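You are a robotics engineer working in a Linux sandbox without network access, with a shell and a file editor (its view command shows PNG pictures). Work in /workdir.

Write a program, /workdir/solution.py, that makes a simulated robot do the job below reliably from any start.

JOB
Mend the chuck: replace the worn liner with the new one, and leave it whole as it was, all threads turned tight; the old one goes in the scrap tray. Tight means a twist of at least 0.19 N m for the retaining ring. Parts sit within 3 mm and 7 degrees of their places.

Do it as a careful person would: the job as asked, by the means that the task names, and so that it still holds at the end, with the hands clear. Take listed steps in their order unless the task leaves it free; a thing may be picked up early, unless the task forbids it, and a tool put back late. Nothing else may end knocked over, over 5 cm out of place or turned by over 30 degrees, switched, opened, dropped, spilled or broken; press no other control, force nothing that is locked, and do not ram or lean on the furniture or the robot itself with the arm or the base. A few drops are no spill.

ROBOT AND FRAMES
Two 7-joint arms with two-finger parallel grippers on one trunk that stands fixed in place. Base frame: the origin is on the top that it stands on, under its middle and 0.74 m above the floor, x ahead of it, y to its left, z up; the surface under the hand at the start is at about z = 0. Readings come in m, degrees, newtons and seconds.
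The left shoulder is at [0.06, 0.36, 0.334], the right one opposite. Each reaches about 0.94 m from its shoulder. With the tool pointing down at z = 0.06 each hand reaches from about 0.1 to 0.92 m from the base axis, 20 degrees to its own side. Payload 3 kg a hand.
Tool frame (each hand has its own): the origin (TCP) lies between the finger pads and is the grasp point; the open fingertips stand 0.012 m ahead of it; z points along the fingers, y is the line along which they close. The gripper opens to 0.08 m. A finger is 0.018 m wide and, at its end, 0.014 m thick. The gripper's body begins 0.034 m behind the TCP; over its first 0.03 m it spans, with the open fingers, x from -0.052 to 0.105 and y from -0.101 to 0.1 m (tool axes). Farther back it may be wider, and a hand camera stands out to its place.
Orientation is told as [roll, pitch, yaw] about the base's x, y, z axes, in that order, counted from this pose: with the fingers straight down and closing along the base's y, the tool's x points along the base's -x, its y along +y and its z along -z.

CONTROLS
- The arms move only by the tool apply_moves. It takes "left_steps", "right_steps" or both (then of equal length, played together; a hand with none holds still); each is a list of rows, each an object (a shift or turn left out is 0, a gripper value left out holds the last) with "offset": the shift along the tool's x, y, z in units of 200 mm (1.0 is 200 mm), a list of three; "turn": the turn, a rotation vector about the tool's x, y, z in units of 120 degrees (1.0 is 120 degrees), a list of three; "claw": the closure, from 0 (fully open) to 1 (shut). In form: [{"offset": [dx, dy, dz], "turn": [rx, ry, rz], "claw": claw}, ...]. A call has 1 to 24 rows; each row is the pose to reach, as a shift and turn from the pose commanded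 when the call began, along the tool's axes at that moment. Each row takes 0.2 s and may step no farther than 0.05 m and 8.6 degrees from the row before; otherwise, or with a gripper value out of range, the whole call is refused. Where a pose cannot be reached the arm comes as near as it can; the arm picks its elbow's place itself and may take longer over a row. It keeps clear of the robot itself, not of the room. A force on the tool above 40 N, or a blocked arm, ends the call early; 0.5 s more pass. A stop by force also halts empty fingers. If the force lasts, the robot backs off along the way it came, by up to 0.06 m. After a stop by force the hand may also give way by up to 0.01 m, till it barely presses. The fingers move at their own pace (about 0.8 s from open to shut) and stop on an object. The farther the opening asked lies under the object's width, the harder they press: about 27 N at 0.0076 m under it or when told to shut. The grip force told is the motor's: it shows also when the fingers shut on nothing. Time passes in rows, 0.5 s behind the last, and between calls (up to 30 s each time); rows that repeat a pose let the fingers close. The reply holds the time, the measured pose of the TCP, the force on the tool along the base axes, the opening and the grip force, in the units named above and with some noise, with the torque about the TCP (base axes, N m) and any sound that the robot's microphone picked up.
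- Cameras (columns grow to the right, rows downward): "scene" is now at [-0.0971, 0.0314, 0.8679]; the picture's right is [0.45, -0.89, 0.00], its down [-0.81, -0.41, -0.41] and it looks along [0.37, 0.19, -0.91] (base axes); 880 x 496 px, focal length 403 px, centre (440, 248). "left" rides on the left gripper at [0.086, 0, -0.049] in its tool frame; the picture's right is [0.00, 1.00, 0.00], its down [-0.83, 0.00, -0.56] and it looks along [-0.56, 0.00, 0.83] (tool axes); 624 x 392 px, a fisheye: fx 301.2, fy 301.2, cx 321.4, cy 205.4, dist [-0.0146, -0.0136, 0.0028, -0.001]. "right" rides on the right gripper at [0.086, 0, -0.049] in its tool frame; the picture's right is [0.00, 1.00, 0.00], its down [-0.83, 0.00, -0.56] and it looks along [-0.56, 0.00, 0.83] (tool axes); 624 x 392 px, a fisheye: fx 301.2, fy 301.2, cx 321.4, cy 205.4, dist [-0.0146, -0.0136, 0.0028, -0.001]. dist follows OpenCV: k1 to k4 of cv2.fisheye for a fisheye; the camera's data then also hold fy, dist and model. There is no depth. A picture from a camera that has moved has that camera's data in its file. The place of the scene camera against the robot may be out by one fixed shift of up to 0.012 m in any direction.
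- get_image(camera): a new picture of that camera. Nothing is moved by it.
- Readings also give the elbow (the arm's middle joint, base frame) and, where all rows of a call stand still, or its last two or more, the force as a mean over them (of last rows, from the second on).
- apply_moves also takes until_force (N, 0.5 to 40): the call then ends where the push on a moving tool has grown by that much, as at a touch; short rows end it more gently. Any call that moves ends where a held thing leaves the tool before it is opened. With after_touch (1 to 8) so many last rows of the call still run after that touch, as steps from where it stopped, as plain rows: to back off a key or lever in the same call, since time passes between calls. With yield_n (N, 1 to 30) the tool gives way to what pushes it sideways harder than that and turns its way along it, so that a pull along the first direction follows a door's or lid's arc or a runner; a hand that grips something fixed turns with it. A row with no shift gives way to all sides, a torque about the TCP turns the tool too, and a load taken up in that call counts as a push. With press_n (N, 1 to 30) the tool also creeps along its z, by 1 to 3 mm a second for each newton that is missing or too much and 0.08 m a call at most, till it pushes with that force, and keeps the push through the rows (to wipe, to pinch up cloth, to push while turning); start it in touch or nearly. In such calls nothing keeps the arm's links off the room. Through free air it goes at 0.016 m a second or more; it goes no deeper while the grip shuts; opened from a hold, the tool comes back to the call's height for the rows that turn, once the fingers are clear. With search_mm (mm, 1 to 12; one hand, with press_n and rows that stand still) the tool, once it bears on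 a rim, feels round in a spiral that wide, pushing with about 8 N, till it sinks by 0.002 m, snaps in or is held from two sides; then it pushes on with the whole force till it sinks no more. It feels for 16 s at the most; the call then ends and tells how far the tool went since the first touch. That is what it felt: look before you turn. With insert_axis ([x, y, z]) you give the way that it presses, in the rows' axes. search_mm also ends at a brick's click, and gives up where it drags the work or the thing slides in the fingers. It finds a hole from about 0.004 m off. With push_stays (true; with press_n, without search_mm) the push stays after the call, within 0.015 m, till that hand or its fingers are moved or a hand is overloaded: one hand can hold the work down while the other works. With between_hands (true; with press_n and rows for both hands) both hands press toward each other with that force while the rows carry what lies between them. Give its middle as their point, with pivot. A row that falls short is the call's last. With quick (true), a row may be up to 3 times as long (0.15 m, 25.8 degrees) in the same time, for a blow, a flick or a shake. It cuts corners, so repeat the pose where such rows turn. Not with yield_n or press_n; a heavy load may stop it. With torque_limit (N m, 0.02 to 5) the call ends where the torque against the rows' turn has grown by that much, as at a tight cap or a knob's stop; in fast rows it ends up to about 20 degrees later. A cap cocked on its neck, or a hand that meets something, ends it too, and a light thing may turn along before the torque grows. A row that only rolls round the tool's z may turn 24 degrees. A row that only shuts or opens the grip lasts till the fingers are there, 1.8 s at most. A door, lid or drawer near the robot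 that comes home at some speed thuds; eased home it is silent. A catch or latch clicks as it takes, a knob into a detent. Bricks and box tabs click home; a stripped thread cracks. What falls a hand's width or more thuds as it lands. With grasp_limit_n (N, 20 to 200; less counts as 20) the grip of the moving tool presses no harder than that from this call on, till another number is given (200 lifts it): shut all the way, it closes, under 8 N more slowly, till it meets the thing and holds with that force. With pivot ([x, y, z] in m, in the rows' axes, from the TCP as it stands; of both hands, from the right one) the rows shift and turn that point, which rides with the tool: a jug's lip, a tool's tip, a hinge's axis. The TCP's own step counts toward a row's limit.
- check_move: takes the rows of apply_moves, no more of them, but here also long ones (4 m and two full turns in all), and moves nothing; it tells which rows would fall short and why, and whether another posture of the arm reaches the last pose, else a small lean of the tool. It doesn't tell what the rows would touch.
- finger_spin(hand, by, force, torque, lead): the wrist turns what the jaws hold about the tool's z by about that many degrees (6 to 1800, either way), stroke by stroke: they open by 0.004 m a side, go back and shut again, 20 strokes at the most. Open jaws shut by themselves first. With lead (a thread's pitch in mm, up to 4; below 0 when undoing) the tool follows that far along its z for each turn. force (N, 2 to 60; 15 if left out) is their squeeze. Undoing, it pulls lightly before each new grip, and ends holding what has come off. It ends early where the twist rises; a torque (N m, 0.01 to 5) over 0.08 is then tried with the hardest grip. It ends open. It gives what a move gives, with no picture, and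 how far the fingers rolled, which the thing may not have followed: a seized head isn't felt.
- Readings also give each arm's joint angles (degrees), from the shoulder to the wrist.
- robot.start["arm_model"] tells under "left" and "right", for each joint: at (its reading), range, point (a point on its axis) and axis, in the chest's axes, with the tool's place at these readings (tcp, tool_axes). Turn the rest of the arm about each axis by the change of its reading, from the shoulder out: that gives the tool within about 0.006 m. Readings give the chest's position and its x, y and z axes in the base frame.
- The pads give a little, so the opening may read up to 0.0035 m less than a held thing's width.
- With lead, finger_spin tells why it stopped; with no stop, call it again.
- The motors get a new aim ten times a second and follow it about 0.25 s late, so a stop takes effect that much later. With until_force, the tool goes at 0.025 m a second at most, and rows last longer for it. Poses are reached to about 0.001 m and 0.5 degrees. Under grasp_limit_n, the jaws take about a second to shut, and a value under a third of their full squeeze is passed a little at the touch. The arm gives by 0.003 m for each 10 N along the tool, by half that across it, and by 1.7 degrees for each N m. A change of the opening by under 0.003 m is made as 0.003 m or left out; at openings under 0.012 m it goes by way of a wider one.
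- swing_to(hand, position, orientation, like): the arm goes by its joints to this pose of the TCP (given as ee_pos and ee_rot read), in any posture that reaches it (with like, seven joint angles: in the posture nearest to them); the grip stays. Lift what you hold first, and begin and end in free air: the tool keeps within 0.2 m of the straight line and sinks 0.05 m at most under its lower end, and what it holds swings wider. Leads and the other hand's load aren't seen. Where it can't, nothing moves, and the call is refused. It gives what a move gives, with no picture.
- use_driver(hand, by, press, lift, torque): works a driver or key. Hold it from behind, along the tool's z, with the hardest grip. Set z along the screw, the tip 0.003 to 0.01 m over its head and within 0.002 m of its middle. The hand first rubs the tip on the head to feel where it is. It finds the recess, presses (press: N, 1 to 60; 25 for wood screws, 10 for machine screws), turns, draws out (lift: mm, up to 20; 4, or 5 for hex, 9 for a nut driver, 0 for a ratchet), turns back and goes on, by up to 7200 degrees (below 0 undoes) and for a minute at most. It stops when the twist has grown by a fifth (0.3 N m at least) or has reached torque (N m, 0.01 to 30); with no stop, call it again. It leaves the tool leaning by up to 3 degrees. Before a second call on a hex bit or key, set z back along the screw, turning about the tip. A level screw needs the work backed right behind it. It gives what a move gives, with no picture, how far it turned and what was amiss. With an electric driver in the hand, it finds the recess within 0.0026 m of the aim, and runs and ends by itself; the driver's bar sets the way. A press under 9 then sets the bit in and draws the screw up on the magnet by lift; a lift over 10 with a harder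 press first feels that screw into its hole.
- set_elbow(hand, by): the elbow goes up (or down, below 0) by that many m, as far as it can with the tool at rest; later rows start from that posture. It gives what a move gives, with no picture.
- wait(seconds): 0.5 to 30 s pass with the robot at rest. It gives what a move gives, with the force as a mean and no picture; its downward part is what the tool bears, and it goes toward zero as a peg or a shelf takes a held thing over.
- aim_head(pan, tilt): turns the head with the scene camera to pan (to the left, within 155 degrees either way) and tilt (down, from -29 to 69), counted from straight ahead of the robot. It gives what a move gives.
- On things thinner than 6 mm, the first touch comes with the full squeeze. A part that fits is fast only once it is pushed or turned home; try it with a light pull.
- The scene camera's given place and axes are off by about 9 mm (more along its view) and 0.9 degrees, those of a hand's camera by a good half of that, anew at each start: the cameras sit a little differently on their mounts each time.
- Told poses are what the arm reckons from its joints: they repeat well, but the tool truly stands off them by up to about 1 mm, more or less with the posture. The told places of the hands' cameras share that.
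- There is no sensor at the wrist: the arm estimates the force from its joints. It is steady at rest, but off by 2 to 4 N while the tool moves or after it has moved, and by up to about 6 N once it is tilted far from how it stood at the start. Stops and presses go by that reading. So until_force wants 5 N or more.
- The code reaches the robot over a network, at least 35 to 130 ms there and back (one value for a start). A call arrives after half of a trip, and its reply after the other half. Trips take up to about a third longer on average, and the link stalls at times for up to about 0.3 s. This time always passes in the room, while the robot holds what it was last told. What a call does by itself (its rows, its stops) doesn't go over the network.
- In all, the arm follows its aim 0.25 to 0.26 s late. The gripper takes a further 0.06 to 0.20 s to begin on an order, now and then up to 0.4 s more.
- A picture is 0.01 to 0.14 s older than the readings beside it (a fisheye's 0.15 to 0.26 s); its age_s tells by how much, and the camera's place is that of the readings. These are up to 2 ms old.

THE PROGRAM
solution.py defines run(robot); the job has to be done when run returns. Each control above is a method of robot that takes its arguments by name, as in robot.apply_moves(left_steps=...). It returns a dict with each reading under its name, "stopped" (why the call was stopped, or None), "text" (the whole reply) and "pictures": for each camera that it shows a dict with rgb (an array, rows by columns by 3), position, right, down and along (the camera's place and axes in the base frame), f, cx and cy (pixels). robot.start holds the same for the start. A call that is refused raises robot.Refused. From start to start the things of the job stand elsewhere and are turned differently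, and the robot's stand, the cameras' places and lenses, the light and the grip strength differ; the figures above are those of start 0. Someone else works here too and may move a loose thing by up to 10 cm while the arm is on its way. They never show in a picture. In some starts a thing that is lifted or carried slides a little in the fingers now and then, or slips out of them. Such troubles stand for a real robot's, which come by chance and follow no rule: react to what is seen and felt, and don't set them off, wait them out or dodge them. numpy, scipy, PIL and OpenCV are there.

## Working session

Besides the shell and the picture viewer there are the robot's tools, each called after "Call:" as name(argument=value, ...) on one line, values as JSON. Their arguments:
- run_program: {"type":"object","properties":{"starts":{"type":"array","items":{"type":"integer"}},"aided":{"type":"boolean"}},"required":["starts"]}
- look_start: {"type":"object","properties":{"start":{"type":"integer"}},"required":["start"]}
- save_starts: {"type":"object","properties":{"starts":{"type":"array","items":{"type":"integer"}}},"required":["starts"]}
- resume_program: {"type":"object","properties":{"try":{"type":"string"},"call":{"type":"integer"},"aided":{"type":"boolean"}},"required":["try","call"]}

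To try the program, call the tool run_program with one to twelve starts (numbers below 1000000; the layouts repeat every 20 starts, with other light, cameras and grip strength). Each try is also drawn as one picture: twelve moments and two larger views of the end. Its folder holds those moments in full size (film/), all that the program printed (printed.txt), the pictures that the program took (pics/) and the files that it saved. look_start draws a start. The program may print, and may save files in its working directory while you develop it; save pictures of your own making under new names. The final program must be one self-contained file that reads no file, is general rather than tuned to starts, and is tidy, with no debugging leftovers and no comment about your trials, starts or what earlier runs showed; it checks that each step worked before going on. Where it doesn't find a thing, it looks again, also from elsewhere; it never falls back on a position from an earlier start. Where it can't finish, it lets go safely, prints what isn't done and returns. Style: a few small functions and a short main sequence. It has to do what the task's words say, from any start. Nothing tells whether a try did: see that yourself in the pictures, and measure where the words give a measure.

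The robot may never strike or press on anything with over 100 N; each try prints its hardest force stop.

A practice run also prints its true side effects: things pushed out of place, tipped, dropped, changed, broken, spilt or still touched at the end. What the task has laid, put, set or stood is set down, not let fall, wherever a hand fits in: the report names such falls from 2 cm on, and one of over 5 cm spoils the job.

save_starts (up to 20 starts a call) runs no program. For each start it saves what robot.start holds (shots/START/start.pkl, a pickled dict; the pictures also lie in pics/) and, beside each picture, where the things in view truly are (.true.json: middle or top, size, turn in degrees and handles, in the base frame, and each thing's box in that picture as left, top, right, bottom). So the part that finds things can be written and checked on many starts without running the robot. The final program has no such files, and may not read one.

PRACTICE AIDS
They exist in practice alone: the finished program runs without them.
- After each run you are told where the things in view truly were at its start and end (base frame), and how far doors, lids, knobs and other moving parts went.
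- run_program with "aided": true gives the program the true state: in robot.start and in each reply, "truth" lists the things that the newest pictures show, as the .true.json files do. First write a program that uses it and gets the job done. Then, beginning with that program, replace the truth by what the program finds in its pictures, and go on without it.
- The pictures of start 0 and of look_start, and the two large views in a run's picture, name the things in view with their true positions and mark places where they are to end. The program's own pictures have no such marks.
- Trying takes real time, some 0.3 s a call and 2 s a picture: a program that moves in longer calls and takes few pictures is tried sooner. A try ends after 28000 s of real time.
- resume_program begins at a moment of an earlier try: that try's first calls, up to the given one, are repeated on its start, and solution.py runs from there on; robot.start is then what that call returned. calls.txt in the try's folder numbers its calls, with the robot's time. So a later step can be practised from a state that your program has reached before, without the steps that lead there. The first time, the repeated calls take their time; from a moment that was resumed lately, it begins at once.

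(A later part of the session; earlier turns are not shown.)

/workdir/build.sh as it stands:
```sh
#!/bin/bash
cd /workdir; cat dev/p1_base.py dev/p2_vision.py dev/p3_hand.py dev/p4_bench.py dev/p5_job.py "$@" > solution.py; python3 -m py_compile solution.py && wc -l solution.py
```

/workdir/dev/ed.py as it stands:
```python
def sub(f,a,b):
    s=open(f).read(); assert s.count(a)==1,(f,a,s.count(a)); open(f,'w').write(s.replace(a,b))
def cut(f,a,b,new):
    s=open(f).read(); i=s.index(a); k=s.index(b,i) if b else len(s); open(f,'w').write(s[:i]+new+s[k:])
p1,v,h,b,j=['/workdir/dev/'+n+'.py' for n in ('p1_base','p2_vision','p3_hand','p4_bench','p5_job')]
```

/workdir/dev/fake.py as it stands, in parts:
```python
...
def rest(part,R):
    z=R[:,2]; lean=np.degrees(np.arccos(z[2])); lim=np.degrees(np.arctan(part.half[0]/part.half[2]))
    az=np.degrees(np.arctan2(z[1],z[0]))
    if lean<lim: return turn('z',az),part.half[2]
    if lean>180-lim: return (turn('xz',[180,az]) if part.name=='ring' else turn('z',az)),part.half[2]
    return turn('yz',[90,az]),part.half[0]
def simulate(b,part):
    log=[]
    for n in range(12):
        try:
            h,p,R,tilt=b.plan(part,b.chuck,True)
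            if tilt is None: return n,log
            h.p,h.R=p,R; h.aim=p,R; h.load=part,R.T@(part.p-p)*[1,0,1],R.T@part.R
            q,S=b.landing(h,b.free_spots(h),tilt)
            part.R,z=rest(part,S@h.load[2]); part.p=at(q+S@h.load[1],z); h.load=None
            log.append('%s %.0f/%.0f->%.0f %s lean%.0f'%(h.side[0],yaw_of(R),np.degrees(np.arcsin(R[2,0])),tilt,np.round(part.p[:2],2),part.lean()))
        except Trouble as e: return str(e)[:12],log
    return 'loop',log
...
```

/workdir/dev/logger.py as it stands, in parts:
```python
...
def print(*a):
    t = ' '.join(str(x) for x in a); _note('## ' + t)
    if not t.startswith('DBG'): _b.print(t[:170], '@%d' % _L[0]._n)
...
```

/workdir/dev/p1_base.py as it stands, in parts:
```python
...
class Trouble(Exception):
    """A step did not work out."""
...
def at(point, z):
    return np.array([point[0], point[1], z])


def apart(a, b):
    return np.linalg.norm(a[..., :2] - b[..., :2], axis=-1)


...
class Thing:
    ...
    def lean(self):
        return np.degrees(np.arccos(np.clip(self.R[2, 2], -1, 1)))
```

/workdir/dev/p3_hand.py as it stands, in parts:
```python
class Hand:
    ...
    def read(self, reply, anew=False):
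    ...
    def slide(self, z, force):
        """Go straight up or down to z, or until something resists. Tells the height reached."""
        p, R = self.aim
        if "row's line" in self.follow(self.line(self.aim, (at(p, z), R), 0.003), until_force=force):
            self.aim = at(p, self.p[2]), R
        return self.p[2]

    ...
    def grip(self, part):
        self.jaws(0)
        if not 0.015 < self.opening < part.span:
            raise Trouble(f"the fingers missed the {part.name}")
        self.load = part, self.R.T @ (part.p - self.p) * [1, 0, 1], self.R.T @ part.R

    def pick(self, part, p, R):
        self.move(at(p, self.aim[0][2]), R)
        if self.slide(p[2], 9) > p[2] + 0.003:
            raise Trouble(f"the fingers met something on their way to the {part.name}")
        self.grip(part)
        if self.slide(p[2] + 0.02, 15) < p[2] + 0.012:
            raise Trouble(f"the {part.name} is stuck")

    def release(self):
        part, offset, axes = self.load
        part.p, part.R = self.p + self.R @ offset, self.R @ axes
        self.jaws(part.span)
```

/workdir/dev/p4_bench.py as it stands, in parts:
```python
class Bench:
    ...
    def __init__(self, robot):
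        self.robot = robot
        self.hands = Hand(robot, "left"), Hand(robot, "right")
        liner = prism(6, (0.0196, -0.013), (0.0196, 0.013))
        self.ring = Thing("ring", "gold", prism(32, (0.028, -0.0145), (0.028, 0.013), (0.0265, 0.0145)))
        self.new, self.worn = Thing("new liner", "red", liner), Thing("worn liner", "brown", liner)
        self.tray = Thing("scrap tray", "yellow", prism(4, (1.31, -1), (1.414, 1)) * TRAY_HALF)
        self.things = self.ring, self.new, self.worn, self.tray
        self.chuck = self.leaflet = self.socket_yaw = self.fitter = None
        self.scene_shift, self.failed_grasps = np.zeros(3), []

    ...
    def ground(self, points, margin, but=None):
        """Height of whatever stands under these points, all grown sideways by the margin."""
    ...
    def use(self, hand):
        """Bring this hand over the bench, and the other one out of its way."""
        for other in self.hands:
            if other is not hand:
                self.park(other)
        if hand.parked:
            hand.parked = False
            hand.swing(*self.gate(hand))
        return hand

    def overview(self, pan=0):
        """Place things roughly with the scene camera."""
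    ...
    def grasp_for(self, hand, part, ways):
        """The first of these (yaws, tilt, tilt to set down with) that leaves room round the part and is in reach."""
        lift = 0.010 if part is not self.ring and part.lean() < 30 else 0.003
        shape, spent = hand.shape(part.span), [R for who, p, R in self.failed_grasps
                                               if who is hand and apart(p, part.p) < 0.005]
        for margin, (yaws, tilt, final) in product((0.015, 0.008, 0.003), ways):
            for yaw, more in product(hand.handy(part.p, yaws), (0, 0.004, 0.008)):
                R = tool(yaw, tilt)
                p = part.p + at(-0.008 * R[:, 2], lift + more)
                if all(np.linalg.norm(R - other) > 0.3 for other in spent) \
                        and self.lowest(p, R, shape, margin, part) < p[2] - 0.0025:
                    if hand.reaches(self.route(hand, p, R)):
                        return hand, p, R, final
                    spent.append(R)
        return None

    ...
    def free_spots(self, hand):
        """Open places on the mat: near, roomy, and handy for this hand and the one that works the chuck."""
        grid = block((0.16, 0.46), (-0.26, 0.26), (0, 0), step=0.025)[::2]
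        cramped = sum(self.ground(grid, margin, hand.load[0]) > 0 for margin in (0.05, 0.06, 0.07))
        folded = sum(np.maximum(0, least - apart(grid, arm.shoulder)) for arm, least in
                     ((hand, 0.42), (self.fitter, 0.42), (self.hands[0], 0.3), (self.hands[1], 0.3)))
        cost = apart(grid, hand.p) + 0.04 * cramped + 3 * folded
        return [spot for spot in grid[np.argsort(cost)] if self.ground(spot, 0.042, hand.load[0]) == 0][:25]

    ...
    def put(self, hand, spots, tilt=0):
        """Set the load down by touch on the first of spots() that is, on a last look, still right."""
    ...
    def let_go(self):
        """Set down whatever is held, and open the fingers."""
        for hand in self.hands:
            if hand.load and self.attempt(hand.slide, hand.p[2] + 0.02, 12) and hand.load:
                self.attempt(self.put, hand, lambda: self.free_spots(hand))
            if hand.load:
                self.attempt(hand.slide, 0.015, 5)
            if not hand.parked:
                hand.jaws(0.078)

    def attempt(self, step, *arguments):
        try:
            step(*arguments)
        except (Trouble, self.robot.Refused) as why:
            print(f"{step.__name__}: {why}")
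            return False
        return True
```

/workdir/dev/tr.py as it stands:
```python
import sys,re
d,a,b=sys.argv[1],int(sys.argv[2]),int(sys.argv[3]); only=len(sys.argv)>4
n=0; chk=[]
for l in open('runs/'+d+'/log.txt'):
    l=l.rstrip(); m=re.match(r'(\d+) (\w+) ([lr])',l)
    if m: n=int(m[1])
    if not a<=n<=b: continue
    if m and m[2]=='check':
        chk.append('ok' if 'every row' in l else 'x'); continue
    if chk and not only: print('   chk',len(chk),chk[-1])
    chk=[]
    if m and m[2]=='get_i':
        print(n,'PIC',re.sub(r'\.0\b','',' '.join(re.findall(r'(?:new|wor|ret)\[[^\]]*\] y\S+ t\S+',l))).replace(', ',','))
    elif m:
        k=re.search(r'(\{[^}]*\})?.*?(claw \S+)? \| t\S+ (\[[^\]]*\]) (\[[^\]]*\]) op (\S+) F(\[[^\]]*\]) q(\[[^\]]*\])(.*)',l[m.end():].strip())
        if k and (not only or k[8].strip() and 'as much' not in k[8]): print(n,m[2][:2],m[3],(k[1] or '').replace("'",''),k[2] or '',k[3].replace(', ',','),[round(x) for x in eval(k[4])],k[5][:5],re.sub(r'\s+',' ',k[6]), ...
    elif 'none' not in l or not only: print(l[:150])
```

```bash
cd /workdir; python3 - <<'E'
exec(open('/workdir/dev/ed.py').read())
sub(b,'''        cramped = sum(self.ground(grid, margin, hand.load[0]) > 0 for margin in (0.05, 0.06, 0.07))
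''','''        cramped = sum(self.ground(grid, margin, hand.load[0]) > height for margin, height in
                      ((0.05, 0), (0.06, 0), (0.07, 0), (0.08, 0.05), (0.095, 0.05), (0.11, 0.05)))
''')
sub(b,"+ 0.04 * cramped +","+ 0.1 * cramped +")
sub(b,'''        lift = 0.010 if part is not self.ring and part.lean() < 30 else 0.003
''','''        lift = 0.010 if part is not self.ring and part.lean() < 30 else 0.003
''')
sub(b,'''                p = part.p + at(-0.008 * R[:, 2], lift + more)
''','''                over_bore = (part.half[0] - 0.009) * (R[:, 1] @ part.R[:, 2]) ** 2
                p = part.p + at(-0.008 * R[:, 2], lift + over_bore + more)
''')
E
sed -i 's/np.arccos(z\[2\])/np.arccos(np.clip(z[2],-1,1))/' dev/fake.py; time python3 dev/fake.py 24
```

```text
1 1 ring lie [0.286 0.053 0.028] 329 7 ['r 40/0->0 [0.28 0.04] lean90', 'r 40/0->0 [0.28 0.04] lean90', 'r 89/0->57 [ 0.39 -0.26] lean0']
1 21 ring lie [0.301 0.091 0.028] 63 loop ['l 120/0->0 [ 0.46 -0.26] lean90', 'l 120/0->0 [ 0.46 -0.26] lean90', 'l 120/0->0 [ 0.46 -0.26] lean90']
17 2 new liner lie [0.152 0.031 0.017] 17 loop ['r 90/0->0 [0.16 0.11] lean90', 'r 90/0->0 [0.16 0.11] lean90', 'r 90/0->0 [0.16 0.11] lean90']
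17 10 new liner lie [0.276 0.084 0.017] 251 loop ['r 123/40->40 [0.37 0.26] lean0', 'r 123/40->40 [0.37 0.26] lean0', 'r 123/40->40 [0.37 0.26] lean0']
17 15 ring lie [0.288 0.086 0.028] 30 loop ['r -30/0->0 [0.34 0.26] lean90', 'r -30/0->0 [0.34 0.26] lean90', 'r -30/0->0 [0.34 0.26] lean90']
17 20 new liner lie [0.152 0.119 0.017] 343 loop ['r 90/0->0 [0.16 0.11] lean90', 'r 90/0->0 [0.16 0.11] lean90', 'r 90/0->0 [0.16 0.11] lean90']
7 2 new liner flip [0.427 0.034 0.013] 131 neither hand []
12 3 ring flip [0.226 0.112 0.014] 74 neither hand []
15 10 new liner lie [ 0.453 -0.127  0.017] 20 neither hand []
20
('new liner', np.str_('lie')) {1: 48, 2: 61, 3: 2, 'loop': 3, 'neither hand': 1}
('ring', np.str_('lie')) {1: 70, 2: 60, 3: 1, 7: 1, 'loop': 2}
('new liner', np.str_('up')) {0: 59, 1: 8}
('ring', np.str_('flip')) {2: 42, 3: 2, 'neither hand': 1}
('ring', np.str_('up')) {0: 60, 1: 1}
('new liner', np.str_('flip')) {0: 53, 1: 4, 'neither hand': 1}
real	0m31.742s
user	0m59.330s
sys	0m0.117s
```

```bash
cd /workdir; python3 - <<'E'
exec(open('/workdir/dev/ed.py').read())
sub(b,"self.scene_shift, self.failed_grasps = np.zeros(3), []","self.scene_shift, self.failed_grasps, self.awkward_spots = np.zeros(3), [], []")
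sub(b,'''        cost = apart(grid, hand.p) + 0.1 * cramped + 3 * folded
''','''        awkward = sum(apart(grid, spot) < 0.06 for spot in self.awkward_spots)
        cost = apart(grid, hand.p) + 0.1 * cramped + 3 * folded + 0.15 * awkward
''')
sub(b,'''                    return hand
                self.put(''','''                    return hand
                self.awkward_spots.append(part.p)
                self.put(''')
sub('/workdir/dev/fake.py',"            q,S=b.landing","            b.awkward_spots.append(part.p)\n            q,S=b.landing")
E
time python3 dev/fake.py 48
```

```text
0 32 new liner lie [0.412 0.128 0.017] 116 neither hand []
1 43 ring flip [ 0.313 -0.014  0.014] 350 6 ['l -120/20->20 [ 0.34 -0.26] lean90', 'l -120/20->20 [ 0.25 -0.16] lean90', 'l -120/0->57 [ 0.16 -0.19] lean0']
13 30 new liner flip [ 0.354 -0.079  0.013] 201 neither hand []
17 2 new liner lie [0.152 0.031 0.017] 17 6 ['r 90/0->0 [0.16 0.11] lean90', 'r 90/0->0 [ 0.37 -0.21] lean90', 'l -113/0->49 [ 0.3  -0.19] lean0']
17 10 new liner lie [0.276 0.084 0.017] 251 7 ['r 70/0->0 [ 0.37 -0.21] lean90', 'l -120/0->0 [ 0.3  -0.19] lean90', 'l -179/-28->47 [ 0.37 -0.26] lean0']
17 15 ring lie [0.288 0.086 0.028] 30 7 ['r -10/0->0 [0.16 0.11] lean90', 'r -10/0->0 [ 0.32 -0.09] lean90', 'l 150/0->57 [ 0.32 -0.16] lean0']
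17 20 new liner lie [0.152 0.119 0.017] 343 6 ['r 90/0->0 [ 0.37 -0.21] lean90', 'l -20/0->0 [ 0.3  -0.19] lean90', 'l -117/-14->49 [ 0.3  -0.19] lean0']
17 25 ring lie [0.226 0.122 0.028] 193 6 ['r -30/0->0 [0.34 0.26] lean90', 'r -30/0->0 [ 0.32 -0.09] lean90', 'l 33/-28->47 [ 0.32 -0.16] lean0']
17 30 new liner lie [0.162 0.28  0.017] 181 6 ['r 90/0->0 [0.16 0.11] lean90', 'r 90/0->0 [ 0.37 -0.21] lean90', 'l -129/0->49 [ 0.3  -0.19] lean0']
17 39 ring lie [0.347 0.26  0.028] 300 6 ['r -120/-28->47 [0.41 0.26] lean0', 'r 110/40->40 [0.39 0.26] lean0', 'r -40/-32->-32 [ 0.3  -0.14] lean0']
7 2 new liner flip [0.427 0.034 0.013] 131 neither hand []
12 3 ring flip [0.226 0.112 0.014] 74 neither hand []
12 46 new liner flip [0.323 0.206 0.013] 193 neither hand []
15 10 new liner lie [ 0.453 -0.127  0.017] 20 neither hand []
20
('new liner', np.str_('lie')) {1: 122, 2: 102, 'neither hand': 2, 3: 6, 6: 3, 7: 1, 4: 1}
('ring', np.str_('lie')) {1: 143, 2: 120, 3: 1, 4: 3, 7: 1, 6: 2}
('new liner', np.str_('up')) {0: 100, 1: 15}
('ring', np.str_('flip')) {2: 87, 5: 1, 6: 1, 3: 4, 'neither hand': 1}
('ring', np.str_('up')) {0: 115, 1: 1}
('new liner', np.str_('flip')) {0: 114, 1: 11, 'neither hand': 3}
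real	0m57.555s
user	1m52.833s
sys	0m0.075s
```

```bash
cd /workdir; python3 dev/tr.py 030_start10 153 182 | cut -c1-230; for s in 9 14; do n=$(grep "passed its limit" runs/030_start$s/log.txt | cut -d' ' -f1); echo == $s $n; python3 dev/tr.py 030_start$s $((n-5)) $((n+3)) | cut -c1-230; done
```

```text
153 ap l {until_force: 15}  [0.3301,-0.1387,0.1103] [0, 0, 1] 0.022 [0 0 0] [ 76 24 -14 124 9 34 56] 
   chk 1 ok
155 ap l  claw 0.00 [0.3305,-0.104,0.1173] [0, 0, 1] 0.079 [0 0 1] [ 75 19 -14 130 8 32 55] 
## scrap_worn_liner: DROP worn liner
156 ap l  claw 0.03 [0.3304,-0.104,0.1172] [0, 0, 1] 0.079 [0 0 1] [ 75 19 -14 130 8 32 55] 
   chk 1 ok
158 ap l   [0.331,-0.104,0.1196] [0, 0, -104] 0.079 [0 1 0] [ 57 18 2 130 -2 32 -43] 
159 PIC new[0.416,-0.13,0.013] y-176 t0 ret[0.228,-0.039,0.015] y38 t0 wor[0.329,-0.14,0.077] y-90 t8
   LOOK worn liner [ 0.33   -0.1368  0.0789] yaw21.0 lean0 moved 73.6
   chk 1 ok
161 ap l  claw 0.26 [0.3308,-0.104,0.1194] [0, 0, -104] 0.059 [0 1 0] [ 57 18 2 130 -2 32 -43] 
162 ap l   [0.3306,-0.137,0.1441] [0, 0, -128] 0.059 [ 1 -1 1] [ 54 19 8 124 -4 37 -64] 
163 ap l   [0.3305,-0.1371,0.1439] [0, 0, -128] 0.059 [ 1 -1 1] [ 54 19 8 124 -4 37 -64] 
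164 ap l   [0.3305,-0.1371,0.1439] [0, 0, -128] 0.059 [ 1 -1 1] [ 54 19 8 124 -4 37 -64] 
165 ap l {until_force: 9}  [0.3299,-0.1362,0.0886] [0, 0, -128] 0.059 [0 1 1] [ 54 26 7 124 -6 31 -62] 
166 ap l  claw 1.00 [0.3323,-0.1364,0.0896] [0, 0, -128] 0.023 [5 0 4] [ 54 26 7 124 -6 31 -62] 
167 ap l {until_force: 15}  [0.3322,-0.1359,0.0901] [0, 0, -127] 0.023 [ 4 -1 1] [ 54 26 7 124 -6 31 -62]  STOP 4 (left hand): F changed by as much as was asked
## scrap_worn_liner: the worn liner is stuck
168 ap l {until_force: 12}  [0.3319,-0.1355,0.0903] [0, 0, -127] 0.023 [4 0 2] [ 54 25 7 124 -6 31 -62]  STOP 3 (left hand): F changed by as much as was asked
   chk 1 ok
170 ap l   [0.342,-0.1214,0.1095] [0, 0, -110] 0.000 [0 0 1] [ 55 22 5 126 -4 32 -47]  STOP 4 (left hand): the held thing left the tool
## put: the worn liner slipped out of the fingers
171 ap l  claw 0.03 [0.342,-0.1214,0.1094] [0, 0, -110] 0.077 [0 0 1] [ 55 22 5 126 -4 32 -47] 
   chk 1 ok
173 ap l   [0.3418,-0.121,0.1194] [0, 0, -104] 0.077 [1 1 2] [ 55 21 4 126 -2 34 -43] 
174 PIC new[0.416,-0.13,0.013] y-176 t0 ret[0.228,-0.039,0.015] y38 t0 wor[0.328,-0.139,0.079] y-92 t19
   LOOK worn liner [ 0.3294 -0.1326  0.0822] yaw28.3 lean17 moved 71.2
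   chk 1 ok
176 ap l  claw 0.26 [0.3421,-0.1214,0.1204] [0, 0, -105] 0.058 [2 1 1] [ 55 21 4 126 -2 34 -43] 
177 ap l   [0.3288,-0.1322,0.1473] [0, 0, -62] 0.058 [1 0 0] [ 63 18 -1 125 1 37 -1] 
178 ap l   [0.3292,-0.1324,0.147] [0, 0, -62] 0.058 [ 0 0 -1] [ 63 18 -1 125 1 38 -1] 
179 ap l   [0.3291,-0.1324,0.1469] [0, 0, -62] 0.058 [ 0 0 -1] [ 63 18 -1 125 1 38 -1] 
180 ap l {until_force: 9}  [0.3301,-0.133,0.0919] [0, 0, -62] 0.058 [1 0 3] [ 62 25 -1 124 1 31 -1] 
181 ap l  claw 1.00 [0.329,-0.1343,0.0937] [0, 0, -62] 0.022 [-2 -1 5] [ 62 24 -1 124 1 31 -1] 
182 ap l {until_force: 15}  [0.33,-0.1326,0.1118] [0, 0, -62] 0.023 [2 0 0] [ 62 22 -1 125 1 33 -1] 
== 9 102
97 ap r  claw 0.26 [0.3603,-0.0388,0.3303] [0, 0, 92] 0.059 [-1 0 1] [ 46 -18 1 138 0 60 -45] 
98 ap r   [0.3297,-0.0877,0.1447] [0, 0, 61] 0.059 [-1 1 1] [ 43 -6 2 160 2 27 -17] 
99 ap r   [0.3307,-0.0877,0.1457] [0, 0, 62] 0.059 [-2 1 0] [ 43 -6 2 159 1 27 -18] 
100 ap r   [0.3306,-0.0877,0.1456] [0, 0, 62] 0.059 [-2 1 0] [ 43 -6 2 159 1 27 -18] 
101 ap r {until_force: 9}  [0.3304,-0.088,0.0903] [0, 0, 62] 0.059 [-2 -1 0] [ 42 5 3 159 1 16 -17] 
102 ap r  claw 1.00 [0.3304,-0.0877,0.0923] [0, 0, 62] 0.022 [-2 1 0] [ 42 4 3 159 1 16 -17]  STOP 1 (right hand): F passed its limit at 40 N (the readings are from after the stop)
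103 ap r {until_force: 15}  [0.3306,-0.0882,0.1097] [0, 0, 62] 0.022 [-1 -1 -2] [ 42 1 3 159 1 20 -17] 
   chk 1 ok
105 ap r  claw 0.00 [0.304,-0.0243,0.1171] [0, 0, 85] 0.079 [-2 -2 0] [ 46 3 8 154 -1 23 -31] 
## scrap_worn_liner: DROP worn liner
== 14 141
136 ap r  claw 0.26 [0.3316,0.0104,0.1503] [0, 0, -153] 0.058 [-1 1 -1] [ 34 4 19 145 -2 32 -151] 
137 ap r   [0.3316,0.0101,0.1453] [0, 0, 178] 0.058 [ 0 2 -1] [ 36 5 18 145 -2 31 -123] 
138 ap r   [0.3316,0.01,0.1453] [0, 0, 178] 0.058 [ 0 2 -1] [ 36 5 18 145 -2 31 -123] 
139 ap r   [0.3316,0.01,0.1453] [0, 0, 178] 0.058 [ 0 2 -1] [ 36 5 18 145 -2 31 -123] 
140 ap r {until_force: 9}  [0.3311,0.01,0.0902] [0, 0, 178] 0.058 [-1 1 1] [ 41 13 11 145 -6 22 -120] 
141 ap r  claw 1.00 [0.331,0.01,0.0919] [0, 0, 178] 0.022 [0 0 3] [ 41 13 12 145 -6 23 -120]  STOP 1 (right hand): F passed its limit at 40 N (the readings are from after the stop)
142 ap r {until_force: 15}  [0.3306,0.0098,0.1094] [0, 0, 178] 0.022 [-1 2 1] [ 40 10 12 145 -5 25 -121] 
   chk 1 ok
144 ap r  claw 0.00 [0.311,0.0398,0.1172] [0, 0, -177] 0.079 [-1 1 2] [ 42 11 15 143 -6 28 -121] 
## scrap_worn_liner: DROP worn liner
```

```bash
cd /workdir; grep SURVEY runs/030_start9/log.txt runs/030_start14/log.txt | cut -c1-110; python3 dev/tr.py 030_start14 120 135 | cut -c1-200;  python3 dev/sum.py '02[346]*' | grep hard | cut -c1-100
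```

```text
runs/030_start9/log.txt:   SURVEY ring [ 0.3297 -0.0893  0.0765] yaw27.1 lean0
runs/030_start9/log.txt:   SURVEY ring [ 0.3305 -0.0888  0.0765] yaw27.7 lean0
runs/030_start9/log.txt:   SURVEY worn liner [ 0.3307 -0.0886  0.0725] yaw31.7 lean0
runs/030_start9/log.txt:   SURVEY new liner [ 0.3309 -0.0885  0.0725] yaw-28.6 lean0
runs/030_start9/log.txt:   SURVEY ring [ 0.3307 -0.0889  0.0769] yaw30.2 lean0
runs/030_start14/log.txt:   SURVEY ring [0.3301 0.01   0.0765] yaw-3.3 lean0
runs/030_start14/log.txt:   SURVEY ring [0.3309 0.0099 0.0765] yaw-3.8 lean0
runs/030_start14/log.txt:   SURVEY worn liner [0.331  0.01   0.0718] yaw30.1 lean0
runs/030_start14/log.txt:   SURVEY new liner [0.3311 0.0098 0.0726] yaw30.1 lean0
runs/030_start14/log.txt:   SURVEY ring [0.3309 0.01   0.0765] yaw29.6 lean0
120 ap r   [0.3952,0.1338,0.0586] [0, 0, 28] 0.055 [-1 1 -4] [ 52 33 4 116 -3 31 30] 
121 ap r {until_force: 5}  [0.395,0.1342,0.0181] [0, 0, 28] 0.055 [ 1 1 -4] [ 52 39 3 114 -4 27 30]  STOP 16 (right hand): F changed by as much as was asked
122 ap r  claw 0.05 [0.395,0.1343,0.0182] [0, 0, 28] 0.075 [ 1 1 -2] [ 52 39 3 114 -4 27 30] 
   chk 1 ok
124 ap r   [0.3993,0.1318,0.12] [0, 0, 99] 0.075 [-1 0 -2] [ 35 28 21 116 -15 39 -34] 
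125 PIC new[0.271,-0.155,0.013] y140 t0 ret[0.394,0.134,0.015] y-40 t0 wor[0.33,0.01,0.073] y-90 t0
## DBG flange 16.4 1.0
   LOOK ring [0.3948 0.1325 0.0145] yaw1.0 lean0 moved 1.7
   chk 1 ok
127 ap r   [0.3308,0.0098,0.1505] [0, 0, -13] 0.075 [0 1 0] [ 48 4 6 145 -1 31 67] 
128 PIC new[0.271,-0.155,0.013] y140 t0 ret[0.394,0.134,0.015] y-40 t0 wor[0.33,0.01,0.073] y-90 t0
   chk 1 ok
130 ap r   [0.3311,0.0099,0.1504] [0, 0, 97] 0.075 [ 1 2 -1] [ 41 4 13 145 -2 31 -42] 
131 PIC new[0.271,-0.155,0.013] y140 t0 ret[0.394,0.134,0.015] y-40 t0 wor[0.33,0.01,0.073] y-90 t0
   chk 1 ok
133 ap r   [0.3316,0.0104,0.1503] [0, 0, -153] 0.075 [-1 1 -1] [ 34 4 19 145 -2 32 -151] 
134 PIC new[0.271,-0.155,0.013] y140 t0 ret[0.394,0.134,0.015] y-40 t0 wor[0.33,0.01,0.073] y-90 t0
   SURVEY worn liner [0.331  0.01   0.0718] yaw30.1 lean0
start0 spin 1080.0? 1.0T 1.0T | hard | search 123s | flange 1.60 0.92 0.82 1.01 0.83 | chk 26
start1 spin 1042.0T 1.0T | hard | search 160s | flange 2.53 2.67 1.34 | chk 26
start1 spin | hard 93R ##R 94R 96R ##R 99R ##R 102R ##R 105R ##R 108R ##R | search | flange 2.50 | c
start2 spin 1032.0T 1.0T | hard | search 137s | flange 2.45 2.42 1.32 | chk 24
start3 spin 1049.0T 1.0T | hard | search | flange 2.38 0.88 2.37 1.23 | chk 26
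start4 spin 1042.0T 2.0T | hard 157F | search 130s 157- | flange 2.31 2.38 1.28 | chk 24
start5 spin 1032.0T 1.0T | hard | search | flange 2.46 2.14 1.07 | chk 24
start6 spin 1032.0T 1.0T | hard | search 147s | flange 2.44 2.47 1.36 | chk 27
start7 spin 1042.0T 2.0T | hard | search 137s | flange 2.37 2.29 1.12 | chk 24
start8 spin 1032.0T 1.0T | hard | search 142s | flange 2.43 0.83 2.41 1.12 | chk 26
start9 spin 1032.0T 1.0T | hard | search 146s | flange 2.47 2.39 1.29 | chk 27
start10 spin 1032.0T 1.0T | hard | search | flange 2.27 0.02 2.06 1.10 | chk 24
start11 spin 1042.0T 1.0T | hard 86F | search 148s 192s | flange 1.59 1.23 2.32 1.11 0.83 1.02 0.82 
start12 spin 1032.0T 1.0T | hard | search 137s | flange 1.75 0.82 1.17 0.83 | chk 27
start13 spin 1042.0T 1.0T | hard | search 131s 157s | flange 2.32 2.29 1.58 | chk 24
start14 spin 1042.0T 1.0T | hard | search 135s 165s | flange 1.62 0.96 0.90 | chk 27
start15 spin 1080.0? 2.0T 1.0T | hard | search 143s 170- | flange 2.45 2.42 1.37 | chk 26
start16 spin 1042.0T 1.0T | hard | search 138s | flange 1.60 -0.65 -0.34 1.43 0.98 0.75 | chk 27
start17 spin | hard | search | flange 1.81 2.00 | chk 430
start17 spin | hard | search | flange 1.81 2.01 | chk 410
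start18 spin 1032.0T 1.0T | hard | search 128s | flange 1.76 1.11 0.80 2.05 | chk 27
start19 spin 1042.0T 1.0T | hard | search 154- | flange 2.45 -0.37 -0.37 0.21 2.32 1.01 | chk 27
```

```bash
cd /workdir; python3 - <<'E'
exec(open('/workdir/dev/ed.py').read())
sub(h,'''        self.grip(part)
        if self.slide(p[2] + 0.02, 15) < p[2] + 0.012:
            raise Trouble(f"the {part.name} is stuck")
''','''        self.grip(part)
        self.lift()

    def lift(self):
        z = self.p[2]
        if self.slide(z + 0.02, 15) < z + 0.012:
            raise Trouble(f"the {self.load[0].name} is stuck")
''')
sub(b,'''            if hand.load and self.attempt(hand.slide, hand.p[2] + 0.02, 12) and hand.load:
''','''            if hand.load and self.attempt(hand.lift):
''')
E
./build.sh dev/logger.py
```

```text
883 solution.py
```

Call:
run_program(starts=[100,101,102,103,104,105,106,107,108,109], aided=true)

```text
start 100: the program ran to its end; ended at 366 s after 187 calls; force stops 0; side effects: none; picture: runs/031_start100/film.png
truly, at the start (base frame, m): new liner middle [0.175, 0.049, 0.013], turned 94.0 degrees; retaining ring middle [0.33, 0.06, 0.077], turned -90.0 degrees; worn liner middle [0.33, 0.06, 0.073], turned -90.0 degrees; scrap tray top [0.304, 0.318, 0.004], turned -53.0 degrees; leaflet middle [0.555, 0.04, 0.133], turned -97.0 degrees; waiting bin middle [0.64, 0.61, 0.038], turned -87.0 degrees; scrap tray middle [0.304, 0.318, 0.014], turned -53.0 degrees
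truly, at the end (base frame, m): new liner middle [0.33, 0.06, 0.073], turned 90.0 degrees; retaining ring middle [0.33, 0.06, 0.077], turned 82.0 degrees; worn liner middle [0.304, 0.317, 0.017], turned 150.0 degrees; scrap tray top [0.304, 0.319, 0.004], turned -53.0 degrees
the chuck is mended @187

start 101: the program ran to its end; ended at 449 s after 194 calls; force stops 0; side effects: none; picture: runs/031_start101/film.png
truly, at the start (base frame, m): new liner middle [0.231, -0.244, 0.013], turned 7.0 degrees; retaining ring middle [0.18, -0.04, 0.077], turned -90.0 degrees; worn liner middle [0.18, -0.04, 0.073], turned -90.0 degrees; scrap tray top [0.177, 0.135, 0.004], turned -61.0 degrees; leaflet middle [0.448, 0.053, 0.133], turned -91.0 degrees; serviced bin middle [0.482, -0.58, 0.038], turned -92.0 degrees; waiting bin middle [0.49, 0.51, 0.038], turned -87.0 degrees
truly, at the end (base frame, m): new liner middle [0.18, -0.04, 0.073], turned 30.0 degrees; retaining ring middle [0.18, -0.04, 0.077], turned -100.0 degrees; worn liner middle [0.178, 0.134, 0.017], turned -30.0 degrees; scrap tray top [0.176, 0.135, 0.004], turned -61.0 degrees
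the chuck is mended @194

start 102: the program ran to its end; ended at 398 s after 190 calls; force stops 1, the hardest at 40 N; side effects: none; picture: runs/031_start102/film.png
truly, at the start (base frame, m): new liner middle [0.21, -0.113, 0.013], turned -5.0 degrees; retaining ring middle [0.33, -0.09, 0.077], turned -90.0 degrees; worn liner middle [0.33, -0.09, 0.073], turned -90.0 degrees; scrap tray top [0.31, 0.068, 0.004], turned -114.0 degrees; leaflet middle [0.584, 0.034, 0.133], turned -76.0 degrees; waiting bin middle [0.64, 0.46, 0.038], turned -87.0 degrees
truly, at the end (base frame, m): new liner middle [0.33, -0.09, 0.073], turned 30.0 degrees; retaining ring middle [0.33, -0.09, 0.077], turned -78.0 degrees; worn liner middle [0.309, 0.067, 0.017], turned -90.0 degrees; scrap tray top [0.31, 0.067, 0.004], turned -114.0 degrees
the chuck is mended @190

start 103: the program ran to its end; ended at 416 s after 196 calls; force stops 0; side effects: none; picture: runs/031_start103/film.png
truly, at the start (base frame, m): new liner middle [0.184, -0.154, 0.013], turned -124.0 degrees; retaining ring middle [0.28, -0.09, 0.077], turned -90.0 degrees; worn liner middle [0.28, -0.09, 0.073], turned -90.0 degrees; scrap tray top [0.194, 0.07, 0.004], turned -95.0 degrees; serviced bin middle [0.582, -0.63, 0.038], turned -92.0 degrees; leaflet middle [0.571, -0.133, 0.133], turned -85.0 degrees
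truly, at the end (base frame, m): new liner middle [0.28, -0.09, 0.073], turned -150.0 degrees; retaining ring middle [0.28, -0.09, 0.077], turned -60.0 degrees; worn liner middle [0.197, 0.069, 0.017], turned -60.0 degrees; scrap tray top [0.194, 0.07, 0.004], turned -95.0 degrees
the chuck is mended @196

start 104: the program ran to its end; ended at 397 s after 193 calls; force stops 0; side effects: none; picture: runs/031_start104/film.png
truly, at the start (base frame, m): new liner middle [0.365, -0.089, 0.013], turned 85.0 degrees; retaining ring middle [0.28, -0.04, 0.077], turned -90.0 degrees; worn liner middle [0.28, -0.04, 0.073], turned -90.0 degrees; scrap tray top [0.185, 0.154, 0.004], turned -77.0 degrees; leaflet middle [0.551, 0.02, 0.133], turned -93.0 degrees; waiting bin middle [0.59, 0.51, 0.038], turned -87.0 degrees
truly, at the end (base frame, m): new liner middle [0.28, -0.04, 0.073], turned 91.0 degrees; retaining ring middle [0.28, -0.04, 0.077], turned -71.0 degrees; worn liner middle [0.189, 0.155, 0.017], turned -29.0 degrees; scrap tray top [0.185, 0.155, 0.004], turned -77.0 degrees
the chuck is mended @193

start 105: the program ran to its end; ended at 364 s after 182 calls; force stops 1, the hardest at 40 N; side effects: none; picture: runs/031_start105/film.png
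truly, at the start (base frame, m): new liner middle [0.326, -0.04, 0.013], turned 93.0 degrees; retaining ring middle [0.28, -0.14, 0.077], turned -90.0 degrees; worn liner middle [0.28, -0.14, 0.073], turned -90.0 degrees; scrap tray top [0.13, -0.102, 0.004], turned -103.0 degrees; leaflet middle [0.526, -0.237, 0.133], turned -109.0 degrees; serviced bin middle [0.582, -0.68, 0.038], turned -92.0 degrees; scrap tray middle [0.13, -0.102, 0.014], turned -103.0 degrees
truly, at the end (base frame, m): new liner middle [0.28, -0.14, 0.073], turned 90.0 degrees; retaining ring middle [0.28, -0.14, 0.077], turned -89.0 degrees; worn liner middle [0.131, -0.101, 0.017], turned 90.0 degrees; scrap tray top [0.13, -0.103, 0.004], turned -103.0 degrees
the chuck is mended @182

start 106: the program ran to its end; ended at 373 s after 183 calls; force stops 0; side effects: none; picture: runs/031_start106/film.png
truly, at the start (base frame, m): new liner middle [0.434, -0.053, 0.013], turned 116.0 degrees; retaining ring middle [0.33, -0.09, 0.077], turned -90.0 degrees; worn liner middle [0.33, -0.09, 0.073], turned -90.0 degrees; scrap tray top [0.238, 0.082, 0.004], turned -52.0 degrees; leaflet middle [0.627, -0.071, 0.133], turned -85.0 degrees; waiting bin middle [0.64, 0.46, 0.038], turned -87.0 degrees
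truly, at the end (base frame, m): new liner middle [0.33, -0.09, 0.073], turned 150.0 degrees; retaining ring middle [0.33, -0.09, 0.077], turned -79.0 degrees; worn liner middle [0.238, 0.081, 0.017], turned -90.0 degrees; scrap tray top [0.238, 0.082, 0.004], turned -52.0 degrees
the chuck is mended @183

start 107: the program ran to its end; ended at 549 s after 307 calls; force stops 1, the hardest at 40 N; side effects: none; picture: runs/031_start107/film.png
truly, at the start (base frame, m): new liner middle [0.142, -0.226, 0.013], turned 89.0 degrees; retaining ring middle [0.23, -0.09, 0.077], turned -90.0 degrees; worn liner middle [0.23, -0.09, 0.073], turned -90.0 degrees; scrap tray top [0.255, 0.143, 0.004], turned -114.0 degrees; serviced bin middle [0.532, -0.63, 0.038], turned -92.0 degrees; leaflet middle [0.456, -0.214, 0.133], turned -86.0 degrees
truly, at the end (base frame, m): new liner middle [0.23, -0.09, 0.073], turned 89.0 degrees; retaining ring middle [0.23, -0.09, 0.077], turned -17.0 degrees; worn liner middle [0.257, 0.142, 0.017], turned -60.0 degrees; scrap tray top [0.255, 0.143, 0.004], turned -114.0 degrees
take_ring_off: the ring slipped out of the fingers @78
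fit_new_liner: the left hand was held up: out of reach @126
the chuck is mended @307

start 108: the program ran to its end; ended at 392 s after 190 calls; force stops 0; side effects: none; picture: runs/031_start108/film.png
truly, at the start (base frame, m): new liner middle [0.285, -0.236, 0.013], turned 76.0 degrees; retaining ring middle [0.33, -0.09, 0.077], turned -90.0 degrees; worn liner middle [0.33, -0.09, 0.073], turned -90.0 degrees; scrap tray top [0.222, 0.076, 0.004], turned -70.0 degrees; leaflet middle [0.584, -0.108, 0.133], turned -105.0 degrees; serviced bin middle [0.632, -0.63, 0.038], turned -92.0 degrees
truly, at the end (base frame, m): new liner middle [0.33, -0.09, 0.073], turned 91.0 degrees; retaining ring middle [0.33, -0.09, 0.077], turned -59.0 degrees; worn liner middle [0.224, 0.076, 0.017], turned -31.0 degrees; scrap tray top [0.222, 0.076, 0.004], turned -70.0 degrees
the chuck is mended @190

start 109: the program ran to its end; ended at 384 s after 185 calls; force stops 1, the hardest at 40 N; side effects: none; picture: runs/031_start109/film.png
truly, at the start (base frame, m): new liner middle [0.411, -0.063, 0.013], turned 45.0 degrees; retaining ring middle [0.33, -0.09, 0.077], turned -90.0 degrees; worn liner middle [0.33, -0.09, 0.073], turned -90.0 degrees; scrap tray top [0.242, 0.145, 0.004], turned -98.0 degrees; leaflet middle [0.601, 0.005, 0.133], turned -99.0 degrees; waiting bin middle [0.64, 0.46, 0.038], turned -87.0 degrees; scrap tray middle [0.242, 0.145, 0.014], turned -98.0 degrees
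truly, at the end (base frame, m): new liner middle [0.33, -0.09, 0.073], turned 31.0 degrees; retaining ring middle [0.33, -0.09, 0.077], turned -88.0 degrees; worn liner middle [0.245, 0.143, 0.017], turned 0.0 degrees; scrap tray top [0.242, 0.145, 0.004], turned -98.0 degrees
the chuck is mended @185
```

```bash
cd /workdir; python3 dev/sum.py '031*' | cut -c1-220; for s in 102 105 107 109; do n=$(grep "passed its limit" runs/031_start$s/log.txt | cut -d' ' -f1); echo == $s $n; python3 dev/tr.py 031_start$s $((n-3)) $((n+1)) | cut -c1-230; done
```

```text
start100 spin 1032.0T 1.0T | hard | search | flange 24.3 16.9 17.3 14.8 15.5 | chk 31
    look r1 r3 w1 n2 n1 r2 r1 r1 | survey r1.0/-0.5 r1.3/-0.5 w1.4/-0.6/-0.5° n1.6/-0.1/-0.6° r1.4/0.0
start101 spin 1090.0? 1.0T 1.0T | hard | search 145- 171s | flange 12.5 5.9 6.1 10.8 | chk 30
    look r1 n3 r1 w1 n1 n1 r1 r1 | survey r0.6/-0.5 r0.3/-0.5 w0.4/-1.1/-1.0° n0.6/-0.8/-0.3° r0.4/-0.6
start102 spin 1032.0T 1.0T | hard 141F | search 171s | flange 12.1 6.0 6.0 10.7 | chk 28
    look r1 r1 w1 n2 n1 r1 r1 | survey r1.0/-0.5 r0.4/-0.5 w0.6/-1.2/0.1° n0.7/-0.6/0.1° r0.3/-0.7
start103 spin 1042.0T 1.0T | hard | search 149s | flange 13.6 7.1 6.8 10.1 | chk 29
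    look r1 r1 w4 n1 n0 r1 r1 | survey r0.6/-0.5 r0.8/-0.5 w0.7/-0.9/0.4° n1.0/-0.4/0.9° r0.6/-0.2
start104 spin 1042.0T 2.0T | hard | search | flange 11.2 8.6 7.8 10.0 | chk 28
    look r1 n5 r2 w1 n2 n0 r1 r1 | survey r0.1/-0.5 r0.3/-0.5 w0.2/-0.7/0.1° n0.2/-0.1/-0.1° r0.6/-0.9
start105 spin 1032.0T 1.0T | hard 139F | search 138s | flange 9.9 6.9 6.5 6.6 | chk 30
    look r2 n3 r1 w2 n1 n1 r1 r1 | survey r1.0/-0.5 r1.2/-0.5 w0.7/-0.6/0.1° n1.2/0.0/-0.3° r1.3/0.1
start106 spin 1032.0T 1.0T | hard | search 139s | flange 12.1 6.0 6.2 10.4 | chk 28
    look r1 r3 w2 n1 n1 r2 r1 | survey r1.0/-0.5 r1.0/-0.5 w0.9/-1.1/0.5° n1.2/-0.4/0.4° r1.3/-0.5
start107 spin 1042.0T 1.0T | hard 126R 174F | search 198s | flange 15.9 0.4 0.2 0.3 0.9 6.4 5.9 9.3 | chk 79
    look r1 r5 w0 n1 n1 n1 n2 n1 r1 r1 r2 r2 r1 r1 | survey r0.4/-0.5 r0.4/-0.5 w0.5/-0.4/-0.4° n0.2/-0.6/-0.1° r0.5/-0.6
start108 spin 1032.0T 2.0T | hard | search 146s | flange 13.7 6.6 6.1 8.5 | chk 28
    look r2 r1 w9 n1 n0 r1 r1 | survey r1.3/-0.5 r0.9/-0.5 w0.7/-1.1/-0.3° n0.7/-0.9/-0.7° r0.9/-0.7
start109 spin 1032.0T 1.0T | hard 106F | search 140s | flange 13.0 7.3 7.5 8.3 | chk 28
    look r1 n5 r2 w1 n1 n1 r1 r1 | survey r1.2/-0.5 r0.8/-0.5 w1.0/-0.7/1.4° n1.7/-0.2/-0.2° r1.0/-0.2
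== 102 141
138 PIC new[0.21,-0.113,0.013] y-5 t0 ret[0.437,-0.186,0.015] y-76 t0 wor[0.309,0.067,0.017] y-90 t0
   LOOK new liner [ 0.2106 -0.1124  0.013 ] yaw54.7 lean0 moved 0.9
139 ap l   [0.2102,-0.1123,0.0869] [0, 0, -156] 0.059 [-1 2 1] [ 60 18 11 138 -8 24 -78] 
140 ap l {until_force: 9}  [0.2103,-0.1129,0.0314] [0, 0, -155] 0.059 [1 1 0] [ 62 27 8 136 -12 18 -74] 
141 ap l  claw 1.00 [0.2102,-0.1129,0.0329] [0, 0, -156] 0.022 [1 2 5] [ 62 27 8 136 -12 18 -74]  STOP 1 (left hand): F passed its limit at 40 N (the readings are from after the stop)
142 ap l {until_force: 15}  [0.2096,-0.1128,0.052] [0, 0, -155] 0.022 [2 1 0] [ 61 24 10 137 -11 20 -75] 
== 105 139
136 ap l   [0.2789,-0.1408,0.1083] [0, 0, -120] 0.022 [-1 1 -2] [ 47 22 19 128 -13 32 -44] 
137 ap l {until_force: 5}  [0.2789,-0.1411,0.095] [0, 0, -120] 0.022 [-1 1 -1] [ 47 24 18 128 -14 31 -43]  STOP 7 (left hand): F changed by as much as was asked
138 ap l {press_n: 6, search_mm: 3}  [0.279,-0.1405,0.0864] [0, 0, -120] 0.022 [-2 0 1] [ 48 25 18 127 -15 30 -43]  the left tool went since the first touch: [0.0, 0.0005, -0.0085] / STOP 2 (left hand): it sank and bears again, or
139 ap l  claw 0.26 [0.279,-0.1406,0.0869] [0, 0, -120] 0.052 [-1 1 0] [ 48 25 18 128 -15 30 -43]  STOP 1 (left hand): F passed its limit at 40 N (the readings are from after the stop)
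== 107 174
171 PIC new[0.142,-0.226,0.013] y89 t0 ret[0.327,0.021,0.015] y-76 t180 wor[0.257,0.142,0.017] y-60 t0
   LOOK new liner [ 0.1431 -0.226   0.013 ] yaw29.3 lean0 moved 1.0
172 ap l   [0.1449,-0.2252,0.0781] [0, -16, -149] 0.059 [1 1 2] [ 55 32 24 122 7 24 -80] 
173 ap l {until_force: 9}  [0.1446,-0.2257,0.0231] [0, -16, -150] 0.059 [0 0 1] [ 58 39 22 119 7 19 -82] 
174 ap l  claw 1.00 [0.1451,-0.2254,0.0243] [0, -16, -150] 0.025 [ 0 -1 1] [ 58 39 22 120 7 19 -82]  STOP 1 (left hand): F passed its limit at 40 N (the readings are from after the stop)
175 ap l {until_force: 15}  [0.1449,-0.2254,0.0441] [0, -16, -150] 0.025 [2 1 0] [ 57 36 22 120 7 21 -81] 
== 109 106
103 ap r   [0.3292,-0.0889,0.1453] [0, 0, 61] 0.058 [2 0 0] [ 42 -6 3 160 0 27 -16] 
104 ap r   [0.3292,-0.0889,0.1453] [0, 0, 61] 0.058 [2 0 0] [ 42 -6 3 160 0 27 -16] 
105 ap r {until_force: 9}  [0.3292,-0.0887,0.09] [0, 0, 61] 0.058 [2 1 0] [ 42 5 3 159 -2 16 -14] 
106 ap r  claw 1.00 [0.3294,-0.0889,0.0915] [0, 0, 61] 0.022 [0 0 3] [ 41 4 4 159 -1 17 -15]  STOP 1 (right hand): F passed its limit at 40 N (the readings are from after the stop)
107 ap r {until_force: 15}  [0.3293,-0.089,0.1101] [0, 0, 61] 0.022 [ 1 0 -2] [ 41 0 4 160 0 20 -16] 
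```

```bash
cd /workdir; cat > solution.py <<'E'
import numpy as np
def run(robot):
    def mv(rows, **k):
        r = robot.apply_moves(left_steps=rows, **k); return r
    def show(r): return '%s z%.4f op%.4f F%.0f g%.0f' % ('STOP' if r['stopped'] else '', r['left_ee_pos'][2], r['left_opening'], r['left_ft_force'][2], r['left_grip_force'])
    def home(r, z): return mv([{'offset': [0, 0, (r['left_ee_pos'][2] - z) / 0.2]}])
    r = robot.start
    for z in (0.031, 0.023):
        for name, stages, kw in (('full', [0], {}), ('two', [0.031, 0], {}), ('29', [0.029], {}), ('26', [0.026], {}), ('lim', [0], {'grasp_limit_n': 20}), ('full', [0], {'grasp_limit_n': 200})):
            out = []
            for k in range(4):
                r = home(r, z)
                for o in stages:
                    r = mv([{'claw': 1 - o / 0.08}], **kw); s = show(r)
                    out.append(s)
                r = mv([{'claw': 0.26}])
                if r['stopped']: out.append('OPENSTOP')
            print(z, name, ' |'.join(out))
E
```

```text
(no output)
```

Call:
resume_program(try="031_start102", call=140, aided=true)

```text
start 102: the program ran to its end; ended at 427 s after 152 calls; force stops 1, the hardest at 40 N; side effects: none; picture: runs/032_start102/film.png
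truly, at the start (base frame, m): new liner middle [0.21, -0.113, 0.013], turned -5.0 degrees; retaining ring middle [0.33, -0.09, 0.077], turned -90.0 degrees; worn liner middle [0.33, -0.09, 0.073], turned -90.0 degrees; scrap tray top [0.31, 0.068, 0.004], turned -114.0 degrees; leaflet middle [0.584, 0.034, 0.133], turned -76.0 degrees; waiting bin middle [0.64, 0.46, 0.038], turned -87.0 degrees
truly, at the end (base frame, m): retaining ring middle [0.437, -0.186, 0.015], turned -76.0 degrees; worn liner middle [0.309, 0.067, 0.017], turned -90.0 degrees; scrap tray top [0.31, 0.067, 0.004], turned -114.0 degrees; scrap tray middle [0.31, 0.067, 0.014], turned -114.0 degrees; leaflet middle [0.584, 0.034, 0.133], turned -76.0 degrees
0.031 full  z0.0312 op0.0225 F2 g38 | z0.0326 op0.0222 F5 g38 | z0.0324 op0.0222 F5 g37 | z0.0298 op0.0227 F0 g34
0.031 two  z0.0309 op0.0315 F1 g3 | z0.0312 op0.0225 F3 g36 | z0.0315 op0.0318 F1 g4 | z0.0326 op0.0222 F4 g37 | z0.0310 op0.0315 F1 g5 | z0.0317 op0.0222 F5 g38 |STOP z0.0318 op0.0310 F3 g3 | z0.0328 op0.0220 F4 g38
0.031 29 STOP z0.0303 op0.0280 F2 g7 | z0.0316 op0.0302 F4 g6 | z0.0304 op0.0302 F1 g5 |STOP z0.0316 op0.0278 F0 g8
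0.031 26  z0.0318 op0.0270 F3 g8 |STOP z0.0322 op0.0232 F2 g27 |STOP z0.0316 op0.0232 F1 g26 |STOP z0.0319 op0.0232 F1 g25
0.031 lim  z0.0312 op0.0245 F1 g18 | z0.0321 op0.0253 F4 g18 | z0.0318 op0.0260 F0 g15 | z0.0317 op0.0253 F5 g17
0.031 full  z0.0327 op0.0220 F3 g38 | z0.0319 op0.0225 F4 g36 | z0.0322 op0.0225 F3 g33 |STOP z0.0328 op0.0225 F-0 g32
0.023 full  z0.0224 op0.0225 F2 g38 | z0.0231 op0.0225 F1 g38 | z0.0231 op0.0225 F1 g36 | z0.0233 op0.0225 F1 g38
0.023 two  z0.0232 op0.0315 F-0 g3 | z0.0231 op0.0225 F-0 g37 | z0.0231 op0.0318 F1 g4 | z0.0229 op0.0225 F-0 g37 | z0.0227 op0.0320 F-1 g6 | z0.0231 op0.0225 F-0 g37 | z0.0231 op0.0315 F-0 g4 | z0.0229 op0.0225 F-0 g37
0.023 29  z0.0228 op0.0305 F-0 g7 |STOP z0.0229 op0.0243 F-1 g18 |STOP z0.0234 op0.0285 F1 g6 |STOP z0.0235 op0.0295 F1 g0
0.023 26  z0.0232 op0.0250 F1 g32 | z0.0232 op0.0270 F2 g8 | z0.0229 op0.0265 F-1 g15 | z0.0228 op0.0270 F1 g9
0.023 lim  z0.0228 op0.0265 F1 g11 | z0.0230 op0.0248 F-0 g18 | z0.0223 op0.0248 F0 g18 | z0.0232 op0.0250 F0 g18
0.023 full  z0.0225 op0.0225 F1 g37 | z0.0234 op0.0225 F-0 g38 | z0.0225 op0.0225 F2 g38 | z0.0233 op0.0225 F2 g38
```

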